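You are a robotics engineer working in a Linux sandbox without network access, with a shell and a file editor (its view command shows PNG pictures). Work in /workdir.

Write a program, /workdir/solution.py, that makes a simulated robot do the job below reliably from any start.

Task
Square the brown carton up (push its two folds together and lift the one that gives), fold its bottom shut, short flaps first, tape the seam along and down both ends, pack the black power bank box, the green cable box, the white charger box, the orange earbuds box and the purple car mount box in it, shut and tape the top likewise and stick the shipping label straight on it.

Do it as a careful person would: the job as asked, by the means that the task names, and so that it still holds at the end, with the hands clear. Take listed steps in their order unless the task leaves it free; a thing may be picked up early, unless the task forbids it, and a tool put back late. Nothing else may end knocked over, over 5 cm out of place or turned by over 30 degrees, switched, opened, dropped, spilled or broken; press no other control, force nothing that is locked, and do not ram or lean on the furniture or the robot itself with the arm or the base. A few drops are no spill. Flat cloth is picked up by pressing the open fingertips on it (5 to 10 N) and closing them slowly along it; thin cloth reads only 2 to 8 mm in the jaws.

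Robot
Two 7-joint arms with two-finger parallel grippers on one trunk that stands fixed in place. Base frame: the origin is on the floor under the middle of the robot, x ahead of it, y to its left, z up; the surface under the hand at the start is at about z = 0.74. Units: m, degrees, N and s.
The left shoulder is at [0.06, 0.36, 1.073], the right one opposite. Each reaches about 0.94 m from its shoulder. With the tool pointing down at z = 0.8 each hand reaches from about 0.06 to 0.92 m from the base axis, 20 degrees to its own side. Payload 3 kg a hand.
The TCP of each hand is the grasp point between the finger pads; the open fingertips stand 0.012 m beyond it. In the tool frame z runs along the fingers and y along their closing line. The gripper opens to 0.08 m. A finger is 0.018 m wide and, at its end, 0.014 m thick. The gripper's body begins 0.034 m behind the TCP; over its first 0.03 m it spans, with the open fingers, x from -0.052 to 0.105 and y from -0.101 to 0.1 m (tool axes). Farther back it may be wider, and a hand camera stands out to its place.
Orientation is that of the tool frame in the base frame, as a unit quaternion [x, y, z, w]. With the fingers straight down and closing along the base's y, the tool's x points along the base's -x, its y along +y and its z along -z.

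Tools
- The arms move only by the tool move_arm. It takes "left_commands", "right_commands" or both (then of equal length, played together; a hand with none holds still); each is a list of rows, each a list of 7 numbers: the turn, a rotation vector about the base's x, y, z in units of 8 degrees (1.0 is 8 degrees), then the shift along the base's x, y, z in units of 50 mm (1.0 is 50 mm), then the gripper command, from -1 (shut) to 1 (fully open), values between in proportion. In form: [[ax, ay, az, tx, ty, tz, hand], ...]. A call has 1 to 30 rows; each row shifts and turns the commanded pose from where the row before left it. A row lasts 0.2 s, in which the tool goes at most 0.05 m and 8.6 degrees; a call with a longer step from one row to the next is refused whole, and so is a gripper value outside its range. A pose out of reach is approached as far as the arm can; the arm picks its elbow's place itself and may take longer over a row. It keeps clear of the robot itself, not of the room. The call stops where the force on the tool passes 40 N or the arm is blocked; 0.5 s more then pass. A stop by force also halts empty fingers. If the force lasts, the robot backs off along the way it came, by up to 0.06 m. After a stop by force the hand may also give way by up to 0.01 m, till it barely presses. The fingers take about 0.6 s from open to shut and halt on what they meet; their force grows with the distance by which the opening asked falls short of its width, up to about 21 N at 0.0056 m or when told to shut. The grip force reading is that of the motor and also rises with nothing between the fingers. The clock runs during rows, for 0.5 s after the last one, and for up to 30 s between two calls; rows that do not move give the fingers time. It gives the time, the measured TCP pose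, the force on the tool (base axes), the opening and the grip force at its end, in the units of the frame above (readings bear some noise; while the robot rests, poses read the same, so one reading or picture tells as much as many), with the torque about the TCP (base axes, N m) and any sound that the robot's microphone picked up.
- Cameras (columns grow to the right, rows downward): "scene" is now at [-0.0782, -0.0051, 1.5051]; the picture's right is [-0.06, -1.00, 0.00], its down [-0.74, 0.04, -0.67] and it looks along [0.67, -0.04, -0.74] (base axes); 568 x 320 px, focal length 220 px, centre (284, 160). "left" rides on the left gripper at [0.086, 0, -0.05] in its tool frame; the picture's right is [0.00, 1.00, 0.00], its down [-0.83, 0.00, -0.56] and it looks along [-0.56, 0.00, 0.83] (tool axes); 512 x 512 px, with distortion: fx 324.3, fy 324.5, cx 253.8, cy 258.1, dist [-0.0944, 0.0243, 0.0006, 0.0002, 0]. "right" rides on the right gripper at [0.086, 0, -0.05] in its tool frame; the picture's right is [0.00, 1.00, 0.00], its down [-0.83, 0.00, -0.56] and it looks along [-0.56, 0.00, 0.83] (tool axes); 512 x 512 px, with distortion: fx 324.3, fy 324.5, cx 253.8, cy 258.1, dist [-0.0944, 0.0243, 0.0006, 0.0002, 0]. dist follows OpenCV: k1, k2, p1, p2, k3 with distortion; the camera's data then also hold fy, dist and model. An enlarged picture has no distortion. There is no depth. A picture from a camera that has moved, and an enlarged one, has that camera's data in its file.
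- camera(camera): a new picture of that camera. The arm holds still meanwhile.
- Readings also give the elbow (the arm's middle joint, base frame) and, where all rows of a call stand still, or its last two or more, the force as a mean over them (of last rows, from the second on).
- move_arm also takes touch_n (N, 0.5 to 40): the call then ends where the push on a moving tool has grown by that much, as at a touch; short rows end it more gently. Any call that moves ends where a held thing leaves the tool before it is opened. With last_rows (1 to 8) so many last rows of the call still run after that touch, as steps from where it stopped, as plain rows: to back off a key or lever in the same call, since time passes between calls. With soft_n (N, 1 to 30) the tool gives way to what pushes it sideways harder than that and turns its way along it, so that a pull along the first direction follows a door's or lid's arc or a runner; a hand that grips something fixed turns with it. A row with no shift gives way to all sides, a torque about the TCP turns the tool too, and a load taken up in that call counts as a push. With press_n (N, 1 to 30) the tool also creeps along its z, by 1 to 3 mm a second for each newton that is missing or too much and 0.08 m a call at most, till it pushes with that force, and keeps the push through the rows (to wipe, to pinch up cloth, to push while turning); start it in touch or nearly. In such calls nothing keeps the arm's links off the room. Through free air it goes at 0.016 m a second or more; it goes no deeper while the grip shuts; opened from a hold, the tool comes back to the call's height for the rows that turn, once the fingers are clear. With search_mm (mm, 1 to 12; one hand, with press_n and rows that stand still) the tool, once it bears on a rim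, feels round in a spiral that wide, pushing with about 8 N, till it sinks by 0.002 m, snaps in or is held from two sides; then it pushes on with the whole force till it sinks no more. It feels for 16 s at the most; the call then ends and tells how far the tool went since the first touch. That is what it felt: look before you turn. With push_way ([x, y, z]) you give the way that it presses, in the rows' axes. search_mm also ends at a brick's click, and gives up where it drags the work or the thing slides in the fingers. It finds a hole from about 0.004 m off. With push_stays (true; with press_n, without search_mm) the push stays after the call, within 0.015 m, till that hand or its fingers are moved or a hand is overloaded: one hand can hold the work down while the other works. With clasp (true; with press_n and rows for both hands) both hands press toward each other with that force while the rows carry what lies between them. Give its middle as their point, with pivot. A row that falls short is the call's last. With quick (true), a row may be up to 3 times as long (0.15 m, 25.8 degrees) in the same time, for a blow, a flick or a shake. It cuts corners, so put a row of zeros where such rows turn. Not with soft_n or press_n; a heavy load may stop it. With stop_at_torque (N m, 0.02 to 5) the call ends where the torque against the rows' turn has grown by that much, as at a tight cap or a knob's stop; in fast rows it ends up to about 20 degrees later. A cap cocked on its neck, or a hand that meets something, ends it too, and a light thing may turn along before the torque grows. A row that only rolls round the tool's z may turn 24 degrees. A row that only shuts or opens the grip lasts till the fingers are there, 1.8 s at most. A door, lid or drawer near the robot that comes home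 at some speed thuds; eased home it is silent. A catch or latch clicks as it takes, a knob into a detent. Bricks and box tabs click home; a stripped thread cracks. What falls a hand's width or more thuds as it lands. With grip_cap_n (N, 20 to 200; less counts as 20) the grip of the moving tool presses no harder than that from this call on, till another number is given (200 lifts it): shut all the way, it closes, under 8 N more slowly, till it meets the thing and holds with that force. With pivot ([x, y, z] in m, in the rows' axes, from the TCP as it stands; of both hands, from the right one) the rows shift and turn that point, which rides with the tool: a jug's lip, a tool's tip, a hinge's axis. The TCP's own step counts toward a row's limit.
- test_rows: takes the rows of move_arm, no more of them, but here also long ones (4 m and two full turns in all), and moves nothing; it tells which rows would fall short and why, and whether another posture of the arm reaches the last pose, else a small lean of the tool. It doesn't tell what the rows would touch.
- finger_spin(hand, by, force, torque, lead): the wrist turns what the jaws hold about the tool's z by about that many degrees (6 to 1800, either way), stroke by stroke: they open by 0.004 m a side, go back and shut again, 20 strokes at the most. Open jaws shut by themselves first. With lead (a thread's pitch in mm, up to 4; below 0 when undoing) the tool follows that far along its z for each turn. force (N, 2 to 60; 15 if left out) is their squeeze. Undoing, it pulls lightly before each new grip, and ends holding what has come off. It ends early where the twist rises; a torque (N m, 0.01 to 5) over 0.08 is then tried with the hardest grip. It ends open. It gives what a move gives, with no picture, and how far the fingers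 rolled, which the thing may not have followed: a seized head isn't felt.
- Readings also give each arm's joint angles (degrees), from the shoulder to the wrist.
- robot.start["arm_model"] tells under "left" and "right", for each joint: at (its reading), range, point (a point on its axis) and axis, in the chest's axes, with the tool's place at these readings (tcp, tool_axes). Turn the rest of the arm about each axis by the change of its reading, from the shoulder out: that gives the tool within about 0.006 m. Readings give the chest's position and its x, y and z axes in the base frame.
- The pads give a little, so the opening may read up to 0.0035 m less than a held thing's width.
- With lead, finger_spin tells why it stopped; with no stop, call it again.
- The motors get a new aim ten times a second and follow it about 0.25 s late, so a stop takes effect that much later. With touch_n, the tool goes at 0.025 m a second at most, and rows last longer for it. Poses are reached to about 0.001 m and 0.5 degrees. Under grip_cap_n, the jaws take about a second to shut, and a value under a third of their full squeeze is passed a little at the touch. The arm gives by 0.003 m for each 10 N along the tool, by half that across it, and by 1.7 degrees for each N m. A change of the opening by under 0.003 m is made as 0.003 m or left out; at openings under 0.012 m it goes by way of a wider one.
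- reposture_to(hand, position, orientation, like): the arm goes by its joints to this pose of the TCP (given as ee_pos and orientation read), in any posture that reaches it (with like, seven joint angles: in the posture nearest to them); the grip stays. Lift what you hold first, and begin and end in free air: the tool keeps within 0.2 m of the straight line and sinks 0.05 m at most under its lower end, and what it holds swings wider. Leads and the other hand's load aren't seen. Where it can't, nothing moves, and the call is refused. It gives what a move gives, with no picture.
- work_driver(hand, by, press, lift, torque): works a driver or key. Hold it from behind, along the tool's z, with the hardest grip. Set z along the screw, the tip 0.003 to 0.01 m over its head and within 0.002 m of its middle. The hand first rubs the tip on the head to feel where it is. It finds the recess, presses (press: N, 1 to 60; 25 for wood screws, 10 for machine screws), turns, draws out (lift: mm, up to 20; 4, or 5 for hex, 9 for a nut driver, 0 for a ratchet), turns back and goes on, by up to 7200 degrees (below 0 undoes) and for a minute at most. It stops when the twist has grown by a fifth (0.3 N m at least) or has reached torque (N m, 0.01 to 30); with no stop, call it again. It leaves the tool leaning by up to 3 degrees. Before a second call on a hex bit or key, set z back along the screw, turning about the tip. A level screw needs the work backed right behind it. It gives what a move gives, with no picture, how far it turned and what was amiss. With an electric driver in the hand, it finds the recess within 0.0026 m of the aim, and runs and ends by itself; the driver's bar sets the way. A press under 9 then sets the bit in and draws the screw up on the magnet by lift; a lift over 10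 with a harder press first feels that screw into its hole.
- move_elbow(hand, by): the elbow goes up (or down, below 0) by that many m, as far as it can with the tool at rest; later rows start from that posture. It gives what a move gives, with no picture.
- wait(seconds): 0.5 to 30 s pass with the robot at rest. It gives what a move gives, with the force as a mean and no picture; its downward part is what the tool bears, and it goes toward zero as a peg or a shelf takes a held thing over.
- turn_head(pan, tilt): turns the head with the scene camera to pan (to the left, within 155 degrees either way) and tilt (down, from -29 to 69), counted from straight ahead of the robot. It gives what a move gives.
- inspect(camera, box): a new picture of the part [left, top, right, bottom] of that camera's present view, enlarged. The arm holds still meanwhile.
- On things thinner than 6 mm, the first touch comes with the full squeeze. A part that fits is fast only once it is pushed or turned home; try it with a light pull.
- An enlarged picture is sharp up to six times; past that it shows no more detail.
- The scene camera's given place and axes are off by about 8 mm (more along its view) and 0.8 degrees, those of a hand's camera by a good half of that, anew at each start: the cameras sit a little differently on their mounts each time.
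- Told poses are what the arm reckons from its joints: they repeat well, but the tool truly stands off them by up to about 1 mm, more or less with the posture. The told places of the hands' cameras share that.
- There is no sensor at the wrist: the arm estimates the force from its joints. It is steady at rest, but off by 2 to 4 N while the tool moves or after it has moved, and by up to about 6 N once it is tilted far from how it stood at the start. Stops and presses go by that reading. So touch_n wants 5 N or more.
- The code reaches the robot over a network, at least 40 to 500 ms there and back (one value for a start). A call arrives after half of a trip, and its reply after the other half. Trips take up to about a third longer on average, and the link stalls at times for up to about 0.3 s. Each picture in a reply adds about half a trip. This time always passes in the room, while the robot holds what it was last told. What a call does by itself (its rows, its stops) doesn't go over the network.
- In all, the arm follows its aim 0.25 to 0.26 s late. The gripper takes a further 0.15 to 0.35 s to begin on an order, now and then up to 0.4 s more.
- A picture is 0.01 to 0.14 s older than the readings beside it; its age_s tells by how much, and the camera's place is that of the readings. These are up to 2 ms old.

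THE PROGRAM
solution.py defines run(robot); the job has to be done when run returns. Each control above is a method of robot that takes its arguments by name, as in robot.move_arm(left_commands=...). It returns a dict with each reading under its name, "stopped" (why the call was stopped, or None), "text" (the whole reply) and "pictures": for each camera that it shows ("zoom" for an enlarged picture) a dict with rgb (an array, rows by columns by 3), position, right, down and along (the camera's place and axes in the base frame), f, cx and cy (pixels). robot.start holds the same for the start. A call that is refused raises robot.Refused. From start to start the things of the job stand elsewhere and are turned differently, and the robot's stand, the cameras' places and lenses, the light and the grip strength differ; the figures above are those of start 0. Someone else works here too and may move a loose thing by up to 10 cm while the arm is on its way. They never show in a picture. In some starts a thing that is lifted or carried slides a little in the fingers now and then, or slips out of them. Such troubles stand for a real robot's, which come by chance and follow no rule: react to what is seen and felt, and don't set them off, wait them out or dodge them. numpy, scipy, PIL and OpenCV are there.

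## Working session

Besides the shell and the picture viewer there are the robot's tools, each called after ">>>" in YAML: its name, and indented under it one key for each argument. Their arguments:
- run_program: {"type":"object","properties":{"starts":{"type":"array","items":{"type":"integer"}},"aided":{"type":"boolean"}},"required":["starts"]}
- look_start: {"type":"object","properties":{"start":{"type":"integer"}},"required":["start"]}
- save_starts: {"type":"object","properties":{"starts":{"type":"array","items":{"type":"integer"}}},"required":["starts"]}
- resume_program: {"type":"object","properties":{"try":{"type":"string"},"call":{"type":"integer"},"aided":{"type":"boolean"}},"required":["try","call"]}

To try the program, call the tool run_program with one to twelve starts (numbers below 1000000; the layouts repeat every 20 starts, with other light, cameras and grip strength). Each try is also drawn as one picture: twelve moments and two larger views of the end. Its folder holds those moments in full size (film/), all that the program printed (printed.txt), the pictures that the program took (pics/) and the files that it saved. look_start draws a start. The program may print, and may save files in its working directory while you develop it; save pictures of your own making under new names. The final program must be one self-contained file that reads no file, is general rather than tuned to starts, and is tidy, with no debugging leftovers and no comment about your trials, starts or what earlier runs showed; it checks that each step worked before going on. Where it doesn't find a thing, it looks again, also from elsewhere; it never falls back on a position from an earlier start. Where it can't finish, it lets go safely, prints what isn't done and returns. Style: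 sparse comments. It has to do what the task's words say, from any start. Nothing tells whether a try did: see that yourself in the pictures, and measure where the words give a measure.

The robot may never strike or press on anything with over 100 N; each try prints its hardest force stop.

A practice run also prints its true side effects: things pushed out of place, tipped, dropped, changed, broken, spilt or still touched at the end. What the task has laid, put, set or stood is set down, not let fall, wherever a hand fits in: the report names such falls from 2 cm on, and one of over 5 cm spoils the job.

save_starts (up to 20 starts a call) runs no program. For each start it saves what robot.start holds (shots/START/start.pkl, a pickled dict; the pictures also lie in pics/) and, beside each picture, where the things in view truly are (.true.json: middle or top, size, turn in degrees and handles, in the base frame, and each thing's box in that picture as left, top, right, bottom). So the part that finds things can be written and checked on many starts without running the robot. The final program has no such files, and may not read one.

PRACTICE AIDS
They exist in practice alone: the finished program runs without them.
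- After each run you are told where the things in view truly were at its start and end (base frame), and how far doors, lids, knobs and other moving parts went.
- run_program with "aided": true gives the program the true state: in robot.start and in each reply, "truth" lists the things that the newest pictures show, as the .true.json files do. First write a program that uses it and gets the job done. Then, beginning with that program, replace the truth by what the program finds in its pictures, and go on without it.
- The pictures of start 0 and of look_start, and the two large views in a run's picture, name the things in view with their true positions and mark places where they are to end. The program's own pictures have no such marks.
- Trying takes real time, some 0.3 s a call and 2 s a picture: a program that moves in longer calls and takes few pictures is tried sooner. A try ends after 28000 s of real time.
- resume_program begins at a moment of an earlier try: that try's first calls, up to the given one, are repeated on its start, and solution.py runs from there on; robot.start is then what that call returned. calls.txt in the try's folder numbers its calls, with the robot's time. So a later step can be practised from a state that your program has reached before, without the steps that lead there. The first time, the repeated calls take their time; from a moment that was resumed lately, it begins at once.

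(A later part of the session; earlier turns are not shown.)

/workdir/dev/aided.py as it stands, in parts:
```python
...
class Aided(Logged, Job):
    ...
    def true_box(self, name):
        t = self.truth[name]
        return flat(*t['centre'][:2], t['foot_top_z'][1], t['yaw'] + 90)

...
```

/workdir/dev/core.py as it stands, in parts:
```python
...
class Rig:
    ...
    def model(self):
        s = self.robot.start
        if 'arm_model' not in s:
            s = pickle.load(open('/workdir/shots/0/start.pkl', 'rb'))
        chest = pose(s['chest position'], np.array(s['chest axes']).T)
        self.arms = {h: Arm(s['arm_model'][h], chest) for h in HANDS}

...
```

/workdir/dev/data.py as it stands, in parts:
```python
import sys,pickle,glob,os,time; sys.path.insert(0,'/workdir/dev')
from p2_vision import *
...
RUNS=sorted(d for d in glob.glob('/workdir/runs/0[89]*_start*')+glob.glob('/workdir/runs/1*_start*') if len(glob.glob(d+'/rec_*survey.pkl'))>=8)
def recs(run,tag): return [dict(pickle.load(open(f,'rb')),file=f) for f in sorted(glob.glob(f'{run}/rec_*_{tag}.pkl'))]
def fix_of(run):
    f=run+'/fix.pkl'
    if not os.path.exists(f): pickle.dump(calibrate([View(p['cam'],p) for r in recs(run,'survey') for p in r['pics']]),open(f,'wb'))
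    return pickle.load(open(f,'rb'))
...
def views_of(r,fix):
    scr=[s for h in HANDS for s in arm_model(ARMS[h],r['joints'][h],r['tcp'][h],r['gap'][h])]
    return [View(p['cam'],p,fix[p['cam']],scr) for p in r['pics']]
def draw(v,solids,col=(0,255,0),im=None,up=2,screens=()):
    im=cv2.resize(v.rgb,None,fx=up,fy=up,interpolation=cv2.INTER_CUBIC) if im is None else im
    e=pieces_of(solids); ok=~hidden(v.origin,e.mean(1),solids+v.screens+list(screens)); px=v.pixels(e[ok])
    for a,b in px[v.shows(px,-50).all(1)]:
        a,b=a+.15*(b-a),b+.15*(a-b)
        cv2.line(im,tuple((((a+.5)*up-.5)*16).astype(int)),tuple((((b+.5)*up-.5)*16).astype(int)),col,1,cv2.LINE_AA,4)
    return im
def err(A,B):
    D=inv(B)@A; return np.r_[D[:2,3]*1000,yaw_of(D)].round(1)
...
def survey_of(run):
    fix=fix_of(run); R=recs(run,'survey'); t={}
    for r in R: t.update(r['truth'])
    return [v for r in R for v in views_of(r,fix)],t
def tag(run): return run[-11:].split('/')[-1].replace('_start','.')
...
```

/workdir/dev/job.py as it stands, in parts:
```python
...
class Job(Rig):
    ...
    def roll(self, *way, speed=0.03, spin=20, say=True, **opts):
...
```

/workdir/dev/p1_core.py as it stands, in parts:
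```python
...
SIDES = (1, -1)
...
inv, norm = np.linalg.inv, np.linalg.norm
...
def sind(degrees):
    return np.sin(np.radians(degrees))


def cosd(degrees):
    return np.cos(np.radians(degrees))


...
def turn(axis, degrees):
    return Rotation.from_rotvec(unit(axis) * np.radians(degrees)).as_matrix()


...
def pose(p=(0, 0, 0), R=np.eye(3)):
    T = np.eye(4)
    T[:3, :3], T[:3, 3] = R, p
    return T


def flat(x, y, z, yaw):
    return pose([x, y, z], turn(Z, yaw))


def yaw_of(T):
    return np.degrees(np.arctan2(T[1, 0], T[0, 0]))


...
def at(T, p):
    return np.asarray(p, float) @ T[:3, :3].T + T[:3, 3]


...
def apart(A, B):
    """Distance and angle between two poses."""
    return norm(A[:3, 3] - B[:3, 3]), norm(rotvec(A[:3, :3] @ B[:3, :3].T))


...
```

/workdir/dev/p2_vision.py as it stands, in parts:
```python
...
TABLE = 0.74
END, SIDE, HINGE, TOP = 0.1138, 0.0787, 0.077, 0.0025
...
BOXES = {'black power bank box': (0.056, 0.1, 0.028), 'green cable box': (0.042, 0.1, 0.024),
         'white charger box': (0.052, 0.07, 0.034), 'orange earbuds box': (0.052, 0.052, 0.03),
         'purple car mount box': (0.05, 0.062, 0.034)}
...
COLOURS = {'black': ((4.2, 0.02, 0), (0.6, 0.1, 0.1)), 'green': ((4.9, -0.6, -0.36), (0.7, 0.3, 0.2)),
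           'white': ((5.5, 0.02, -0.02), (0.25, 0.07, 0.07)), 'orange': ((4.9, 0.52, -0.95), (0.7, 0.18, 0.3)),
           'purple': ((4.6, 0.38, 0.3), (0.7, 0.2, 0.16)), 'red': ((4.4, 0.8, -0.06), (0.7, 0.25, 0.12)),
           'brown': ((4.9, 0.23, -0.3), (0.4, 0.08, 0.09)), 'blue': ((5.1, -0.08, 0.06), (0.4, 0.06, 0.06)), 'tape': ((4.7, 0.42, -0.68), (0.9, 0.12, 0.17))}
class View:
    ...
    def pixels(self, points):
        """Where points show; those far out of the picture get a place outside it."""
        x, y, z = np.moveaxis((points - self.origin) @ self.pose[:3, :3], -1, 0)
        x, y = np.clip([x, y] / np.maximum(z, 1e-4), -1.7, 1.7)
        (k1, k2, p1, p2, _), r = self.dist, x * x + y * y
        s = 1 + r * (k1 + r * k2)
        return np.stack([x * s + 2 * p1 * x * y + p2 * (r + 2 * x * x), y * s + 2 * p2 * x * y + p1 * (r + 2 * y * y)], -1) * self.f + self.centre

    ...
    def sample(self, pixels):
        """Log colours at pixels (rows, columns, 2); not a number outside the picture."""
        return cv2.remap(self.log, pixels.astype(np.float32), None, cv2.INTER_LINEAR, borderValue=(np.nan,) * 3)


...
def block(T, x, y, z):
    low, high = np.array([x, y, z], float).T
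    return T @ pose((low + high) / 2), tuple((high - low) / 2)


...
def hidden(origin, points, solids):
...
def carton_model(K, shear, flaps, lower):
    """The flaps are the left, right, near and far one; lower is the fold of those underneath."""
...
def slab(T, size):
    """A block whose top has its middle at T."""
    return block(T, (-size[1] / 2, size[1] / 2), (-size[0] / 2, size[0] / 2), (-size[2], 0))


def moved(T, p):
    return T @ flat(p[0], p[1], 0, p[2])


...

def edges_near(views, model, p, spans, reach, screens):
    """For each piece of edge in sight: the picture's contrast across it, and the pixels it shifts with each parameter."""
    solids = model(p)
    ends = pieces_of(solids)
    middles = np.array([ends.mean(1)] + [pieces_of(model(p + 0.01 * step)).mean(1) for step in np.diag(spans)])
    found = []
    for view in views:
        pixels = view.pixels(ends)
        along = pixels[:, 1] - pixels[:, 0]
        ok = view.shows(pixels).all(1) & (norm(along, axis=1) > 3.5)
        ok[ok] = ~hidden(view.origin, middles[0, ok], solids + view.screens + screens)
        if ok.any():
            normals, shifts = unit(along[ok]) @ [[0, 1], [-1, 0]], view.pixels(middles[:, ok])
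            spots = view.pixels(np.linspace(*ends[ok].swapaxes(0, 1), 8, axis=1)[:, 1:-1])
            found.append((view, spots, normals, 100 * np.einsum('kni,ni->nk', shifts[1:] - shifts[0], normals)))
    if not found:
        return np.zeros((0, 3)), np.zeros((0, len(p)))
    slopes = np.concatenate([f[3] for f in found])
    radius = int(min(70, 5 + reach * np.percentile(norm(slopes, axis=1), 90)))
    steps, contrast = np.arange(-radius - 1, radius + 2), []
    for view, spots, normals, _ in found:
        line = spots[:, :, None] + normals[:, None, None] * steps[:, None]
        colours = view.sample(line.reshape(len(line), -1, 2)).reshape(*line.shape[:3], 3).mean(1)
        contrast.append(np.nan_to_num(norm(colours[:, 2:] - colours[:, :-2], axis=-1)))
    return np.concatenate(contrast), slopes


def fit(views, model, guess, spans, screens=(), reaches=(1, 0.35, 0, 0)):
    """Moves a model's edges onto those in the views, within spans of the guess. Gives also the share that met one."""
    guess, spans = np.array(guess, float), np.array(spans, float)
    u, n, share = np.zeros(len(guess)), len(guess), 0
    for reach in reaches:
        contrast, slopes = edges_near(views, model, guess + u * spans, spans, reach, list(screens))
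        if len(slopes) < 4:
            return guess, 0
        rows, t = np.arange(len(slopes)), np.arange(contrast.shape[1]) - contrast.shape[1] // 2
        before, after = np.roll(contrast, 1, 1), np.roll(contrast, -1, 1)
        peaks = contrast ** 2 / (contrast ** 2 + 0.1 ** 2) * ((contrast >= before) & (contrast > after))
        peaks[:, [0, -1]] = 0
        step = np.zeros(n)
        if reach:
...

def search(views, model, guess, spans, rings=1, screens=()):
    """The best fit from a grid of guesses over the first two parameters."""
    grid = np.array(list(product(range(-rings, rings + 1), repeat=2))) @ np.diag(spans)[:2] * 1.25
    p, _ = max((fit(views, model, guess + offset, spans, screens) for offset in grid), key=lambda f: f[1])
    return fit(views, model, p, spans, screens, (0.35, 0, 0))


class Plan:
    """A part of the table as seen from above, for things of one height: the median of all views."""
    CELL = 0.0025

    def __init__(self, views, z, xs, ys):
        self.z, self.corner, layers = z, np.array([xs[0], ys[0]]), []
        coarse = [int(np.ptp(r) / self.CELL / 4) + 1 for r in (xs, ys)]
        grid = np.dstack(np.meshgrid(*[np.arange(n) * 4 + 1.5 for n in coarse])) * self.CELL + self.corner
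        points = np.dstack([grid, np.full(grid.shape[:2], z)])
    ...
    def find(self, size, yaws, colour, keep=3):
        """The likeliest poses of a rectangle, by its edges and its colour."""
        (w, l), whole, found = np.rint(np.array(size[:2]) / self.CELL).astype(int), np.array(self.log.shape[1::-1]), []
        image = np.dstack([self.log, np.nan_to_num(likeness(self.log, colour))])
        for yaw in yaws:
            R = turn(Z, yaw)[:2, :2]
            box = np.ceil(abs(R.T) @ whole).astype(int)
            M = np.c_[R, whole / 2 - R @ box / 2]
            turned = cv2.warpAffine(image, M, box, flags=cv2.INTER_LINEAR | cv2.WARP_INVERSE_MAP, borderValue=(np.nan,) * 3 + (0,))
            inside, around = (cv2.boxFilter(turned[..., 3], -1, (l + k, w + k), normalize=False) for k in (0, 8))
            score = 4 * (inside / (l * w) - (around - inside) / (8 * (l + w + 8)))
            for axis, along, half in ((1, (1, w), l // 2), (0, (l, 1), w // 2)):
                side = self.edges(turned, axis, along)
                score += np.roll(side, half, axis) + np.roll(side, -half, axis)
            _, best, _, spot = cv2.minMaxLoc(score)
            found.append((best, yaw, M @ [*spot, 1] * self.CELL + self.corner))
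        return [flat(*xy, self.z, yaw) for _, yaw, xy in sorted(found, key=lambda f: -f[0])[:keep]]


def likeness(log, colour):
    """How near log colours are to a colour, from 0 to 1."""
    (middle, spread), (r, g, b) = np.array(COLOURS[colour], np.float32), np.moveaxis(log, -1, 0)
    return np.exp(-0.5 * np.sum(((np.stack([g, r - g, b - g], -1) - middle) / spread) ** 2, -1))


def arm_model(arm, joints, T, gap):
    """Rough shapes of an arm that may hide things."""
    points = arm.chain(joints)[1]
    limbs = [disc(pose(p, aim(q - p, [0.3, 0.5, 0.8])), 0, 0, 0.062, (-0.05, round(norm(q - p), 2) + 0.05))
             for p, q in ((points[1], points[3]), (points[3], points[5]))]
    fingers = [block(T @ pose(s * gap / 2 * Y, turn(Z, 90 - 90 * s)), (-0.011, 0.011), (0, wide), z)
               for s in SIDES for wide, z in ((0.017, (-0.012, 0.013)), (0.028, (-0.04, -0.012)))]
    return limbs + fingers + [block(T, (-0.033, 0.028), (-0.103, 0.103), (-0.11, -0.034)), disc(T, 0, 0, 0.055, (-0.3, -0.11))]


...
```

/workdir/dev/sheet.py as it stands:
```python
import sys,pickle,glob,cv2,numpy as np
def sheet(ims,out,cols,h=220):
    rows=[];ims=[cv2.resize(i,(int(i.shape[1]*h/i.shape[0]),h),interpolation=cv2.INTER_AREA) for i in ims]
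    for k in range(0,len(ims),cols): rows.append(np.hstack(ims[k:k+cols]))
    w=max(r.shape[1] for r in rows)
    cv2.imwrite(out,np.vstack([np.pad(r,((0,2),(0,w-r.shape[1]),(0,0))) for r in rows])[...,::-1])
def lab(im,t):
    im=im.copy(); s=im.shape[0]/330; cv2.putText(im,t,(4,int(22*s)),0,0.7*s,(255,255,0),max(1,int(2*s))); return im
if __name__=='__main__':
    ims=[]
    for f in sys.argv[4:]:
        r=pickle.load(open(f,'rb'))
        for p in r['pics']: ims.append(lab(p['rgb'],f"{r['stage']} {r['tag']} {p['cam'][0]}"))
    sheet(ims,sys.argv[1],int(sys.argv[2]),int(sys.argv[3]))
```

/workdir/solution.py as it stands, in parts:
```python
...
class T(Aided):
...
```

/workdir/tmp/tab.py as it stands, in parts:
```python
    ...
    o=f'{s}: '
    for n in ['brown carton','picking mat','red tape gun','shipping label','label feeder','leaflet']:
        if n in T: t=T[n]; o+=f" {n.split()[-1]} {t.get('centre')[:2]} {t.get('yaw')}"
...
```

```bash
cd /workdir; cat > tmp/a.py <<'E'
import sys; sys.path.insert(0,'/workdir/dev')
from data import *
from collections import defaultdict
def find(V,z,xs,ys,size,yaws,colour,model,spans,offsets=(np.eye(4),),rings=0):
    best=(None,0)
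    for c in Plan(V,z,xs,ys).find(size,yaws,colour,2):
        for o in offsets:
            p,share=search(V,lambda p: model(moved(c@o,p)),np.zeros(3),spans,rings)
            if share>best[1]: best=(moved(c@o,p),share)
    return best
def tb(t): return flat(*t['centre'][:2],t['foot_top_z'][1],t['yaw']+90)
def e180(A,B,n):
    e=err(A,B); k=90 if 'orange' in n else 180; e[2]=(e[2]+k/2)%k-k/2; return e
S=defaultdict(list); rng=np.random.default_rng(0)
for run in RUNS:
    if '088' in run: continue
    V,t=survey_of(run); m=t['picking mat']['centre']; fix=fix_of(run)
    park=[r for r in recs(run,'carton') if r['stage']==13]
    for n,size in BOXES.items():
        for kind,W in [('survey',V)]+[('park',views_of(r,fix)) for r in park]:
            t0=time.time()
            B,s=find(W,.748+size[2],(m[0]-.3,m[0]+.3),(m[1]-.22,m[1]+.25),size,range(-90,90,6),n.split()[0],lambda T:[slab(T,size)],[.014,.008,4])
            S[kind,n[:5]].append([s,*np.abs(e180(B,tb(t[n]),n)),time.time()-t0])
    for r in recs(run,'box'):
        n=r['name']; size=BOXES[n]; T=tb(r['truth'][n]); W=views_of(r,fix)
        for k in range(3):
            t0=time.time(); B=moved(T,rng.uniform(-1,1,3)*[.012,.012,5])
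            p,s=search(W,lambda p:[slab(moved(B,p),size)],np.zeros(3),[.012,.008,4])
            S['hover',n[:5]].append([s,*np.abs(e180(moved(B,p),T,n)),time.time()-t0])
        t0=time.time()
        B,s=find(W,.748+size[2],(m[0]-.3,m[0]+.3),(m[1]-.22,m[1]+.25),size,range(-90,90,6),n.split()[0],lambda T:[slab(T,size)],[.014,.008,4])
        S['hoverfind',n[:5]].append([s,*np.abs(e180(B,T,n)),time.time()-t0])
        B=moved(T,[.02,.05,10]); p,s=search(W,lambda p:[slab(moved(B,p),size)],np.zeros(3),[.012,.008,4]); S['wrong',n[:5]].append([s,0,0,0,0])
for k in sorted(S):
    a=np.array(S[k]); print(k,len(a),'share',a[:,0].min().round(2),a[:,0].max().round(2),'max',a[:,1:].max(0).round(1),'bad',int((a[:,1:4].max(1)>4).sum()))
E
python tmp/a.py
```

```text
('hover', 'black') 24 share 0.65 0.82 max [13.6  1.2  0.7  0.1] bad 10
('hover', 'green') 24 share 0.68 0.81 max [13.8  1.   0.6  0. ] bad 2
('hover', 'orang') 21 share 0.68 0.79 max [0.8 1.1 0.5 0. ] bad 0
('hover', 'purpl') 21 share 0.58 0.75 max [20.6 24.7  2.   0. ] bad 21
('hover', 'white') 21 share 0.79 0.89 max [0.9 1.  0.5 0. ] bad 0
('hoverfind', 'black') 8 share 0.55 0.76 max [46.5 21.9  2.3  0.2] bad 7
('hoverfind', 'green') 8 share 0.69 0.81 max [13.9  1.   0.6  0.2] bad 5
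('hoverfind', 'orang') 7 share 0.68 0.78 max [0.8 1.1 0.5 0.1] bad 0
('hoverfind', 'purpl') 7 share 0.57 0.67 max [0.8 1.2 0.5 0.1] bad 0
('hoverfind', 'white') 7 share 0.74 0.89 max [9.8 1.  0.5 0.1] bad 1
('park', 'black') 8 share 0.46 0.83 max [49.7 20.7 88.9  0.2] bad 6
('park', 'green') 8 share 0.68 0.91 max [13.   1.7  1.2  0.2] bad 2
('park', 'orang') 8 share 0.76 0.89 max [3.1 1.6 2.2 0.2] bad 0
('park', 'purpl') 8 share 0.6 0.9 max [ 7.4  7.3 89.1  0.2] bad 1
('park', 'white') 8 share 0.79 0.86 max [1.6 0.9 0.5 0.2] bad 0
('survey', 'black') 18 share 0.57 0.85 max [37.8  1.3  0.8  0.4] bad 2
('survey', 'green') 18 share 0.76 0.85 max [1.7 1.4 0.6 0.4] bad 0
('survey', 'orang') 18 share 0.77 0.86 max [2.2 1.7 0.7 0.4] bad 0
('survey', 'purpl') 18 share 0.61 0.89 max [ 5.9  6.7 89.9  0.4] bad 3
('survey', 'white') 18 share 0.74 0.83 max [1.4 1.1 0.5 0.4] bad 0
('wrong', 'black') 8 share 0.34 0.4 max [0. 0. 0. 0.] bad 0
('wrong', 'green') 8 share 0.17 0.38 max [0. 0. 0. 0.] bad 0
('wrong', 'orang') 7 share 0.24 0.34 max [0. 0. 0. 0.] bad 0
('wrong', 'purpl') 7 share 0.32 0.39 max [0. 0. 0. 0.] bad 0
('wrong', 'white') 7 share 0.25 0.42 max [0. 0. 0. 0.] bad 0
```

```bash
cd /workdir; cat > tmp/b.py <<'E'
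import sys; sys.path.insert(0,'/workdir/dev')
from data import *
def tb(t): return flat(*t['centre'][:2],t['foot_top_z'][1],t['yaw']+90)
ims=[]
for run in ['/workdir/runs/090_start21','/workdir/runs/090_start44']:
    fix=fix_of(run)
    for r in recs(run,'box'):
        n=r['name']; v=views_of(r,fix)[0]; ims.append(draw(v,[slab(tb(r['truth'][n]),BOXES[n])]))
        if '21' in run: print(r['truth'][n])
sheet(ims,'tmp/m.png',5,380)
E
python tmp/b.py
```

```text
{'name': 'black power bank box', 'centre': [0.421, 0.267, 0.762], 'size': [0.056, 0.1, 0.028], 'yaw': -99.0, 'tilt': 0, 'foot_top_z': [0.748, 0.776], 'call': 190}
{'name': 'green cable box', 'centre': [0.518, 0.366, 0.76], 'size': [0.042, 0.1, 0.024], 'yaw': -99.0, 'tilt': 0, 'foot_top_z': [0.748, 0.772], 'call': 209}
{'name': 'white charger box', 'centre': [0.538, 0.253, 0.765], 'size': [0.052, 0.07, 0.034], 'yaw': -97.0, 'tilt': 0, 'foot_top_z': [0.748, 0.782], 'call': 228}
{'name': 'orange earbuds box', 'centre': [0.632, 0.353, 0.763], 'size': [0.052, 0.052, 0.03], 'yaw': -97.0, 'tilt': 0, 'foot_top_z': [0.748, 0.778], 'call': 241}
{'name': 'purple car mount box', 'centre': [0.634, 0.242, 0.765], 'size': [0.05, 0.062, 0.034], 'yaw': -95.0, 'tilt': 0, 'foot_top_z': [0.748, 0.782], 'call': 260}
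```

View /workdir/tmp/m.png

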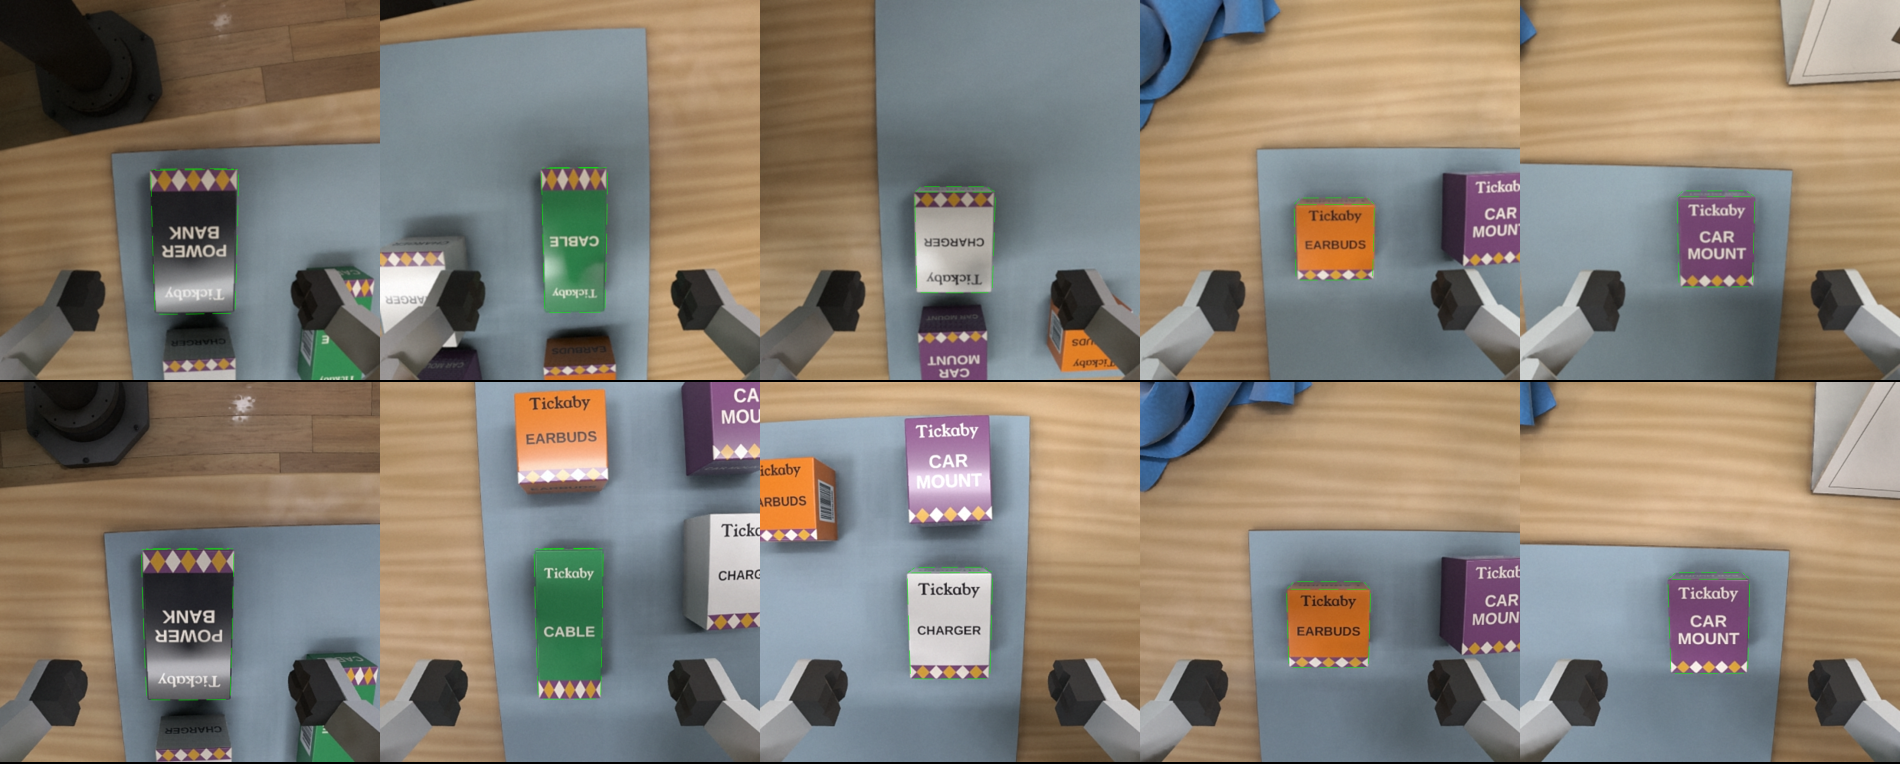

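```bash
cd /workdir; python - <<'E'
s=open('dev/p2_vision.py').read()
a=s.index('def search('); b=s.index('class Plan:')
s=s[:a]+'''def search(views, model, guess, spans, rings=1, merit=lambda solids: 0):
    """The best fit from a grid of guesses over the first two parameters, and its score."""
    def scored(start, *reaches):
        p, share = fit(views, model, start, spans, *reaches)
        return p, share + merit(model(p))

    grid = np.array(list(product(range(-rings, rings + 1), repeat=2))) @ np.diag(spans)[:2] * 1.25
    return scored(max((scored(guess + offset) for offset in grid), key=lambda f: f[1])[0], (0.35, 0, 0))


def standing_out(views, solid):
    """How well a block's outline parts one even ground from other colours inside it."""
    (T, half), scores = solid, []
    for view in views:
        rims = []
        for margin in (0.005, -0.004):
            corners = view.pixels(at(T, np.array(list(product(SIDES, repeat=3))) * np.add(half, [margin, margin, 0])))
            hull = cv2.convexHull(corners.astype(np.float32))[:, 0]
            spots = np.concatenate([np.linspace(p, q, int(norm(q - p) / 3) + 1) for p, q in zip(hull, np.roll(hull, 1, 0))])
            rims.append(tones(view.sample(spots[None])[0]))
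        if not np.isnan(rims[0]).any() and not hidden(view.origin, T[None, :3, 3], view.screens)[0]:
            outer, inner = (np.exp(-0.5 * np.sum(((rim - np.median(rims[0], 0)) / [0.35, 0.06, 0.06]) ** 2, 1)) for rim in rims)
            scores.append(outer.mean() - inner.mean())
    return np.mean(scores) if scores else 0


'''+s[b:]
a=s.index('def likeness('); b=s.index('def arm_model')
s=s[:a]+'''def tones(log):
    r, g, b = np.moveaxis(log, -1, 0)
    return np.stack([g, r - g, b - g], -1)


def likeness(log, colour):
    """How near log colours are to a colour, from 0 to 1."""
    middle, spread = np.array(COLOURS[colour], np.float32)
    return np.exp(-0.5 * np.sum(((tones(log) - middle) / spread) ** 2, -1))


'''+s[b:]
s=s.replace("def edges_near(views, model, p, spans, reach, screens):","def edges_near(views, model, p, spans, reach):").replace("solids + view.screens + screens)","solids + view.screens)")
s=s.replace("def fit(views, model, guess, spans, screens=(), reaches=(1, 0.35, 0, 0)):","def fit(views, model, guess, spans, reaches=(1, 0.35, 0, 0)):").replace("spans, reach, list(screens))","spans, reach)")
open('dev/p2_vision.py','w').write(s)
s=open('tmp/a.py').read()
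s=s.replace("np.zeros(3),spans,rings)","np.zeros(3),spans,1,lambda s:standing_out(V,s[0]))").replace("[.012,.008,4])","[.012,.008,4],1,lambda s:standing_out(W,s[0]))").replace("[.014,.008,4])","[.012,.006,4],[pose(R=turn(Z,a)) for a in ((0,90) if 'purple' in n else (0,))])")
open('tmp/a.py','w').write(s)
E
python tmp/a.py
```

```text
('hover', 'black') 24 share 1.13 1.6 max [14.5  1.2  0.6  0.1] bad 4
('hover', 'green') 24 share 1.63 1.74 max [1.1 1.  0.6 0.1] bad 0
('hover', 'orang') 21 share 1.61 1.71 max [0.8 1.1 0.5 0.1] bad 0
('hover', 'purpl') 21 share 1.03 1.6 max [12.5  1.3  0.7  0.1] bad 1
('hover', 'white') 21 share 1.63 1.78 max [0.9 1.  0.5 0.1] bad 0
('hoverfind', 'black') 8 share 0.89 1.52 max [14.6 21.9  2.3  0.3] bad 6
('hoverfind', 'green') 8 share 1.63 1.74 max [1.1 1.  0.5 0.3] bad 0
('hoverfind', 'orang') 7 share 1.61 1.71 max [0.8 1.1 0.4 0.3] bad 0
('hoverfind', 'purpl') 7 share 1.53 1.6 max [0.8 1.2 0.5 0.4] bad 0
('hoverfind', 'white') 7 share 1.63 1.78 max [0.9 1.  0.4 0.3] bad 0
('park', 'black') 8 share 0.86 1.66 max [49.9 25.   2.1  0.5] bad 6
('park', 'green') 8 share 1.64 1.83 max [2.1 1.  0.6 0.4] bad 0
('park', 'orang') 8 share 1.41 1.78 max [3.1 1.6 2.2 0.4] bad 0
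('park', 'purpl') 8 share 0.97 1.27 max [1.7 1.5 0.5 0.7] bad 0
('park', 'white') 8 share 1.35 1.54 max [1.6 0.9 0.5 0.4] bad 0
('survey', 'black') 18 share 0.98 1.59 max [14.3  1.3  0.6  1.3] bad 2
('survey', 'green') 18 share 1.49 1.69 max [1.7 1.4 0.5 1.3] bad 0
('survey', 'orang') 18 share 1.45 1.62 max [2.2 1.7 0.7 1.3] bad 0
('survey', 'purpl') 18 share 0.92 1.44 max [1.7 1.6 0.6 2.4] bad 0
('survey', 'white') 18 share 1.3 1.49 max [1.4 1.1 0.5 1.3] bad 0
('wrong', 'black') 8 share 0.21 0.36 max [0. 0. 0. 0.] bad 0
('wrong', 'green') 8 share 0.17 0.39 max [0. 0. 0. 0.] bad 0
('wrong', 'orang') 7 share 0.27 0.48 max [0. 0. 0. 0.] bad 0
('wrong', 'purpl') 7 share 0.29 0.42 max [0. 0. 0. 0.] bad 0
('wrong', 'white') 7 share 0.19 0.46 max [0. 0. 0. 0.] bad 0
```

```bash
cd /workdir; python - <<'E'
s=open('dev/p2_vision.py').read()
a=s.index("            _, best, _, spot = cv2.minMaxLoc(score)"); b=s.index('def tones')
s=s[:a]+'''            for _ in range(keep):
                _, best, _, spot = cv2.minMaxLoc(score)
                found.append((best, flat(*(M @ [*spot, 1] * self.CELL + self.corner), self.z, yaw)))
                cv2.circle(score, spot, 6, 0, -1)
        kept = []
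        for _, T in sorted(found, key=lambda f: -f[0]):
            if len(kept) < keep and all(np.greater(apart(T, other), (0.015, 20)).any() for other in kept):
                kept.append(T)
        return kept


'''+s[b:]
s=s.replace('''def moved(T, p):''','''def box_model(B, size):
    """A box, and the patterned band at the near end of its top."""
    return [slab(B, size), slab(B @ pose(-0.43 * size[1] * X), (size[0], 0.14 * size[1], 0))]


def moved(T, p):''')
open('dev/p2_vision.py','w').write(s)
s=open('tmp/a.py').read()
s=s.replace("[slab(T,size)]","box_model(T,size)").replace("[slab(moved(B,p),size)]","box_model(moved(B,p),size)").replace("colour,2)","colour,4)").replace("((0,90) if 'purple' in n else (0,))","(0,)")
open('tmp/a.py','w').write(s)
E
python tmp/a.py
```

```text
('hover', 'black') 24 share 1.43 1.63 max [1.4 1.1 0.5 0.1] bad 0
('hover', 'green') 24 share 1.67 1.78 max [1.2 1.  0.5 0.1] bad 0
('hover', 'orang') 21 share 1.65 1.73 max [0.7 1.1 0.5 0.1] bad 0
('hover', 'purpl') 21 share 1.47 1.56 max [0.8 1.2 0.4 0.1] bad 0
('hover', 'white') 21 share 1.66 1.8 max [0.9 1.  0.4 0.1] bad 0
('hoverfind', 'black') 8 share 1.44 1.63 max [1.4 1.1 0.5 0.4] bad 0
('hoverfind', 'green') 8 share 1.68 1.78 max [1.2 1.  0.6 0.4] bad 0
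('hoverfind', 'orang') 7 share 1.6 1.73 max [0.6 1.1 0.5 0.4] bad 0
('hoverfind', 'purpl') 7 share 1.49 1.53 max [0.8 1.2 0.4 0.4] bad 0
('hoverfind', 'white') 7 share 1.66 1.8 max [0.9 1.  0.4 0.4] bad 0
('park', 'black') 8 share 0.92 1.69 max [46.2  3.2 88.8  0.7] bad 3
('park', 'green') 8 share 1.67 1.78 max [2.3 1.1 0.6 0.6] bad 0
('park', 'orang') 8 share 1.43 1.8 max [3.1 1.6 1.4 0.6] bad 0
('park', 'purpl') 8 share 0.99 1.27 max [40.2  1.5  1.7  0.7] bad 2
('park', 'white') 8 share 1.37 1.55 max [1.6 0.9 0.4 0.7] bad 0
('survey', 'black') 18 share 1.46 1.59 max [1.3 1.3 0.7 2.4] bad 0
('survey', 'green') 18 share 1.49 1.69 max [1.7 1.4 0.5 2.2] bad 0
('survey', 'orang') 18 share 1.45 1.63 max [2.1 1.7 0.8 2.3] bad 0
('survey', 'purpl') 18 share 0.93 1.43 max [39.6  1.7  2.9  2.5] bad 1
('survey', 'white') 18 share 1.32 1.5 max [1.5 1.1 0.4 2.3] bad 0
('wrong', 'black') 8 share 0.22 0.39 max [0. 0. 0. 0.] bad 0
('wrong', 'green') 8 share 0.24 0.39 max [0. 0. 0. 0.] bad 0
('wrong', 'orang') 7 share 0.32 0.49 max [0. 0. 0. 0.] bad 0
('wrong', 'purpl') 7 share 0.28 0.43 max [0. 0. 0. 0.] bad 0
('wrong', 'white') 7 share 0.2 0.4 max [0. 0. 0. 0.] bad 0
```

```bash
cd /workdir; cat > tmp/b.py <<'E'
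import sys; sys.path.insert(0,'/workdir/dev')
from data import *
from collections import defaultdict
S=defaultdict(list); rng=np.random.default_rng(0); ims=[]
def tb(t): return flat(*t['centre'][:2],t['foot_top_z'][1],t['yaw']+90)
def go(key,W,model,T,spans,truth,rings=1,**k):
    t0=time.time(); B=moved(T,rng.uniform(-1,1,3)*spans)
    p,s=search(W,lambda p:model(moved(B,p)),np.zeros(3),spans,rings,**k); S[key].append([s,*np.abs(err(moved(B,p),truth)),time.time()-t0])
    a=rng.uniform(0,360); B=moved(T,[.06*cosd(a),.06*sind(a),10]); p,s=search(W,lambda p:model(moved(B,p)),np.zeros(3),spans,rings,**k); S[key+' wrong'].append([s,0,0,0,0])
for run in sorted(glob.glob('/workdir/runs/090*')):
    fix=fix_of(run)
    for r in recs(run,'blank'):
        t=r['truth']['brown carton']; T=flat(*t['centre'][:2],TABLE,t['yaw']+90); go('blank',views_of(r,fix),blank_model,T,[.012,.012,3],T)
    for r in recs(run,'gun'):
        t=r['truth']['red tape gun']; T=flat(*t['centre'],t['yaw']); go('gun',views_of(r,fix),gun_model,T,[.012,.008,4],T)
    for r in recs(run,'label')+recs(run,'stucklabel'):
        t=r['truth']['shipping label']; T=flat(*t['centre'],t['yaw']+90); go(r['tag'],views_of(r,fix),lambda L:[slab(L,(.076,.114,0))],T,[.008,.008,3],T)
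    for r in recs(run,'tube'):
        W=views_of(r,fix); g=r['guess']; t=r['truth']['brown carton']
        if '21' in run: print(g,{n:(x.get('centre'),x.get('now'),x.get('tilt')) for n,x in r['truth'].items() if 'carton' in n})
        def model(p): return carton_model(moved(g,p)@pose([-.0505,0,0],np.column_stack([Z,Y,-X])@turn(Z,-p[3]*0))@pose(R=turn(Z,p[4])),p[3],[0]*4,0)
        t0=time.time()
        def model(p):
            R=turn(X,p[3])@np.column_stack([Z,Y,-X]); return carton_model(moved(g,p)@pose([-.0505,0,.1115*(cosd(p[3])-1)],R),p[3],[0]*4,0)
        res=[search(W,model,np.array([0,0,0,a]),[.015,.015,4,8]) for a in (-20,20)]
        p,s=max(res,key=lambda f:f[1]); print(tag(run),p.round(3),round(s,2),round(min(f[1] for f in res),2),t['tilt'],np.round(at(inv(g),t['centre']),3),t['yaw']+90-round(yaw_of(g),1))
        if len(ims)<3: ims+=[draw(v,model(p)) for v in W]
for k in sorted(S):
    a=np.array(S[k]); print(k,len(a),'share',a[:,0].min().round(2),a[:,0].max().round(2),'max',a[:,1:].max(0).round(1),'bad',int((a[:,1:4].max(1)>4).sum()))
sheet(ims,'tmp/m.png',3,380)
E
python tmp/b.py
```

```text
[[ 0.9999 -0.0173  0.      0.4648]
 [ 0.0173  0.9999  0.     -0.0154]
 [ 0.      0.      1.      0.8538]
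 [ 0.      0.      0.      1.    ]] {'brown carton': ([0.463, 0.096, 0.845], None, 68), 'brown carton inside': (None, None, None), 'brown carton back top flap': ([0.554, -0.055, 0.846], 0.0, None), 'brown carton back wall': ([0.465, -0.057, 0.846], 112.0, None), 'brown carton left bottom flap': ([0.378, 0.059, 0.949], 0.0, None), 'brown carton left wall': ([0.463, 0.061, 0.949], 68.0, None), 'brown carton right wall': ([0.465, -0.022, 0.742], 68.0, None), 'brown carton back bottom flap': ([0.377, -0.059, 0.846], 0.0, None), 'brown carton front bottom flap': ([0.374, 0.095, 0.845], 0.1, None), 'brown carton left top flap': ([0.548, 0.062, 0.949], 0.0, None)}
090.21 [  0.      0.035   0.004 -21.696] 0.61 0.32 68 [ 0.     0.111 -0.009] 0.0
090.22 [ -0.003   0.034   0.417 -20.763] 0.6 0.24 69 [-0.002  0.11  -0.009] 0.0
090.25 [ -0.001   0.034   0.106 -21.86 ] 0.64 0.27 68 [-0.002  0.11  -0.009] 0.0
090.26 [ -0.001   0.035  -0.19  -21.279] 0.66 0.28 69 [-0.001  0.11  -0.009] 0.0
090.27 [  0.001   0.034  -0.38  -22.845] 0.6 0.27 67 [-0.001  0.11  -0.01 ] 0.0
090.31 [ -0.      0.035  -0.015 -21.53 ] 0.63 0.23 68 [ 0.     0.111 -0.009] 0.0
090.32 [ -0.003   0.034  -0.189 -20.722] 0.61 0.33 69 [-0.001  0.111 -0.008] 0.0
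090.43 [ -0.001   0.035   0.252 -22.265] 0.61 0.27 67 [ 0.     0.111 -0.01 ] 0.0
090.44 [ -0.002   0.037  -0.224 -21.795] 0.65 0.35 68 [-0.001  0.113 -0.009] 0.0
090.55 [ -0.      0.033   0.06  -20.551] 0.61 0.27 69 [-0.001  0.109 -0.008] 0.0
090.57 [  0.001   0.034   0.053 -21.933] 0.62 0.32 68 [ 0.001  0.111 -0.009] 0.0
blank 24 share 0.45 0.53 max [1.6 1.5 0.7 0.7] bad 0
blank wrong 24 share 0.14 0.31 max [0. 0. 0. 0.] bad 0
gun 29 share 0.73 0.8 max [2.6 1.8 0.8 0.2] bad 0
gun wrong 29 share 0.17 0.32 max [0. 0. 0. 0.] bad 0
label 8 share 0.7 0.9 max [1.3 1.5 0.5 0.1] bad 0
label wrong 8 share 0.34 0.53 max [0. 0. 0. 0.] bad 0
stucklabel 4 share 0.88 0.97 max [0.7 1.2 0.5 0.1] bad 0
stucklabel wrong 4 share 0.3 0.38 max [0. 0. 0. 0.] bad 0
```

View /workdir/tmp/m.png

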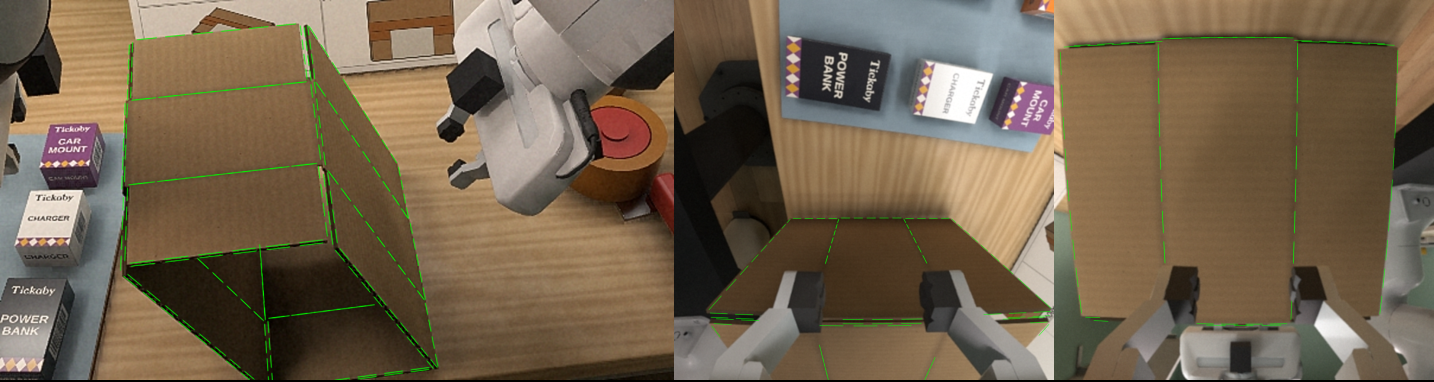

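```bash
cd /workdir; cat > tmp/b.py <<'E'
import sys; sys.path.insert(0,'/workdir/dev')
from data import *
from collections import defaultdict
ims=[]
def label_model(L,bend=0):
    T,solids=L@pose(-0.057*X),[]
    for share in (0,.5,.35,.15):
        T=T@pose(R=turn(Y,bend*share)); solids.append(block(T,(0,.0285),(-.038,.038),(0,0))); T=T@pose(.0285*X)
    return solids
for run in sorted(glob.glob('/workdir/runs/090*')):
    fix=fix_of(run)
    for r in recs(run,'heldlabel'):
        W=views_of(r,fix); S=r['S']; t=r['truth']['shipping label']
        model=lambda p: label_model(S@flat(p[0],p[1],p[4],p[2])@pose(R=turn(X,p[5])),p[3])
        p,s=search(W,model,np.array([0,0,0,40,.047,-6]),[.006,.006,6,15,.004,4])
        print(tag(run),p.round(4),round(s,2),np.round(at(inv(S),t['centre']),3),t['yaw']+90-round(yaw_of(S),1))
        if len(ims)<4: ims+=[draw(v,model(p)) for v in W]
sheet(ims,'tmp/m.png',4,340)
# tape
for run in sorted(glob.glob('/workdir/runs/090*')):
    fix=fix_of(run)
    for r in recs(run,'carton'):
        if r['stage'] not in (11,27): continue
        V=views_of(r,fix); K0=r['guess']; lower=0 if K0[2,3]>.88 else 90
        p,_=search(V,lambda p: carton_model(moved(K0,p),p[3],[90]*4,lower),np.zeros(4),[.02,.02,6,3]); K=moved(K0,p); v=V[0]
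        def strip(x,z):
            pts=np.array([[[x,y,z] for y in ys] for ys in ((-.014,-.008,.008,.014),(-.05,-.04,.04,.05))]); c=tones(v.sample(v.pixels(at(K,pts)))); d=np.median(c[0],0)-np.median(c[1],0); return d
        D=np.array([strip(x,.003) for x in np.linspace(.105,-.105,6)]+[strip(-END,z) for z in (-.01,-.025,-.04,-.055,-.07,-.09)])
        print(tag(run),r['stage'],' '.join('%3d'%x for x in 100*(D[:,1]-D[:,2])),' | ',' '.join('%3d'%x for x in 100*D[:,0]))
E
python tmp/b.py
```

```text
090.21 [-0.0141  0.0001  3.9436 30.2276  0.046  -7.71  ] 0.54 [-0.002 -0.002  0.032] 0.8999999999999999
090.25 [  0.0059   0.0022   1.0229  29.9882   0.0452 -14.5551] 0.59 [-0.001 -0.002  0.033] -0.30000000000000004
090.32 [  0.007    0.0012  -0.7396  23.995    0.0432 -16.5257] 0.74 [-0.    -0.001  0.033] -0.09999999999999998
090.57 [ -0.0139   0.0015   3.976   30.4665   0.0451 -10.8733] 0.5 [-0.002 -0.002  0.031] -0.10000000000000009
090.21 11  84  73  64  53  35  12  43  35  32  32  -3   4  |  -12 -18 -15 -15  -9  14  -2   0   2  -2   0  -1
090.21 27  74  66  64  51  39  20  36  33  35  37  54  49  |  -16 -15 -18 -11 -10   0   2  -4   0  -3 -16  -3
090.22 11  87  63  52  34  10  -8  60  59  60  51   0   0  |  -24 -15 -13  -7   3  27 -12 -12 -12 -11  -1   2
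090.25 11  84  69  66  53  33   6  47  41  44  39   1   0  |  -11 -17 -17 -16  -8  28  -8  -3  -2  -5   0   1
090.25 27  87  68  65  53  39  22  49  48  41  43  60  59  |  -22 -17 -17 -14  -9   0  -7  -7  -5  -6 -10  -6
090.32 11  78  72  64  54  36  13  53  51  50  45   0   1  |  -13 -18 -16 -16  -9  28 -11 -10  -7  -7   0   0
090.32 27  87  66  63  54  38  21  52  53  53  56  63  59  |  -25 -15 -17 -13  -9  10  -9  -9  -7 -11 -11  -4
090.43 11  95  69  62  49  30   8  57  48  47  41   0   0  |  -25 -16 -14 -13  -7   6  -6  -4  -2   0   0   2
090.44 11  77  54  38  18  -1 -18  64  69  64  63   1   0  |  -29 -13  -7   0  13  34 -10 -17 -14 -14   0   3
090.55 11  53  62  50  33   9 -21  59  52  58  52   0   1  |    4 -15 -11  -8   5  73  -7  -4  -9  -9   0   0
090.57 11  84  69  61  50  30  12  54  52  52  47  -1   0  |  -14 -17 -16 -12  -8   3 -10 -10  -8  -7   1   3
090.57 27  79  64  60  49  33  19   0  -1   8  60  58  58  |  -18 -16 -17 -11  -7   2   0  -1  -1 -13  -8  -7
```

View /workdir/tmp/m.png

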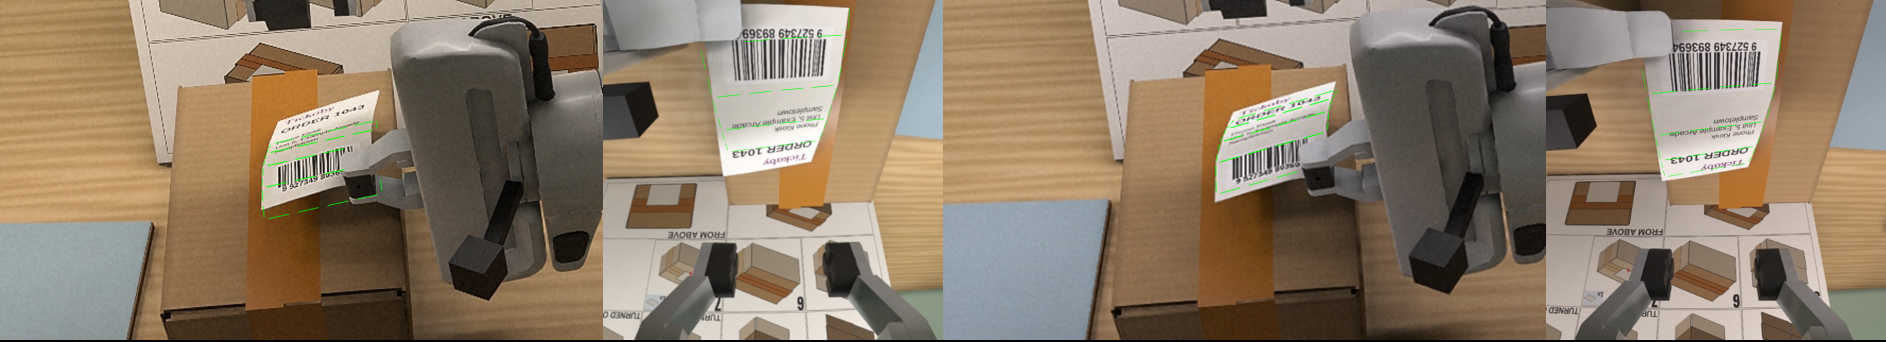

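```bash
cd /workdir; cat runs/090_start21/solution.py; ls runs/090_start21/pics | tail -8; cat > tmp/b.py <<'E'
import sys; sys.path.insert(0,'/workdir/dev')
from data import *
ims=[]
def label_model(L,kink,bend):
    T,solids=L@pose(-0.057*X),[]
    def across(T): return block(T,(0,1e-5),(-.038,.038),(0,0))
    solids=[across(T)]
    for angle in (0,kink,bend/2,bend/4,bend/6,bend/12):
        T=T@pose(R=turn(Y,angle)); solids+=[block(T,(0,.019),(y,y+1e-5),(0,0)) for y in (-.038,.038)]; T=T@pose(.019*X)
    return solids+[across(T)]
for run in sorted(glob.glob('/workdir/runs/090*')):
    fix=fix_of(run)
    for r in recs(run,'heldlabel'):
        W=views_of(r,fix); S=r['S']; t=r['truth']['shipping label']
        model=lambda p: label_model(S@flat(p[0],p[1],p[5],p[2])@pose(R=turn(X,p[6])),p[3],p[4])
        for g in ([0,0,0,20,10,.045,-12],[0.004,-.004,5,20,10,.045,-12],[0,0,-6,15,15,.047,-9]):
            p,s=search(W,model,np.array(g),[.006,.006,6,8,12,.004,5])
            print(tag(run),p.round(4),round(s,2),np.round(at(inv(S),t['centre']),3),round(t['yaw']+90-yaw_of(S),1))
        if len(ims)<4: ims+=[draw(v,model(p),(255,0,0)) for v in W]
sheet(ims,'tmp/m.png',4,340)
E
python tmp/b.py
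```

```text
import sys; sys.path.insert(0,'/workdir/dev')
from aided import *
def run(robot):
    b = Aided(robot)
    if b.chain():
        try: b.views('v')
        except Stuck as e: print(e)
488_zoom.json
488_zoom.png
489_left.json
489_left.png
492_zoom.json
492_zoom.png
494_left.json
494_left.png
090.21 [ -0.0018   0.0046   6.4327  20.6627  10.2588   0.0462 -11.0117] 0.75 [-0.002 -0.002  0.032] 0.9
090.21 [ -0.0005   0.0012   0.3783   4.6993  16.6243   0.0446 -16.6475] 0.95 [-0.002 -0.002  0.032] 0.9
090.21 [ -0.0058   0.0022   3.7552  11.2919  15.0541   0.0507 -14.9464] 0.72 [-0.002 -0.002  0.032] 0.9
090.25 [  0.001    0.0038   2.8234   9.4092  18.5254   0.0441 -14.2632] 0.69 [-0.001 -0.002  0.033] -0.3
090.25 [ -0.       0.0056   6.2226  17.9156  14.3378   0.0451 -11.741 ] 0.67 [-0.001 -0.002  0.033] -0.3
090.25 [  0.0116   0.002   -0.4244   6.3825  21.4861   0.0442 -16.7272] 0.71 [-0.001 -0.002  0.033] -0.3
090.32 [  0.012    0.0027   2.0449  16.3313  10.809    0.0436 -14.1994] 0.74 [-0.    -0.001  0.033] -0.1
090.32 [  0.0007   0.0014  -0.7395   4.316   16.9992   0.0433 -16.4964] 0.96 [-0.    -0.001  0.033] -0.1
090.32 [  0.0007   0.0014  -0.7524   3.9043  17.592    0.0433 -16.4859] 0.96 [-0.    -0.001  0.033] -0.1
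090.57 [ -0.0003   0.0036   5.7904  17.05    16.9938   0.0454 -11.8804] 0.67 [-0.002 -0.002  0.031] -0.1
090.57 [ -0.0002   0.003    3.6435  14.2501  13.3704   0.0451 -14.4885] 0.67 [-0.002 -0.002  0.031] -0.1
090.57 [  0.0004   0.001    0.5837   1.8952  27.4712   0.0439 -16.7877] 0.71 [-0.002 -0.002  0.031] -0.1
```

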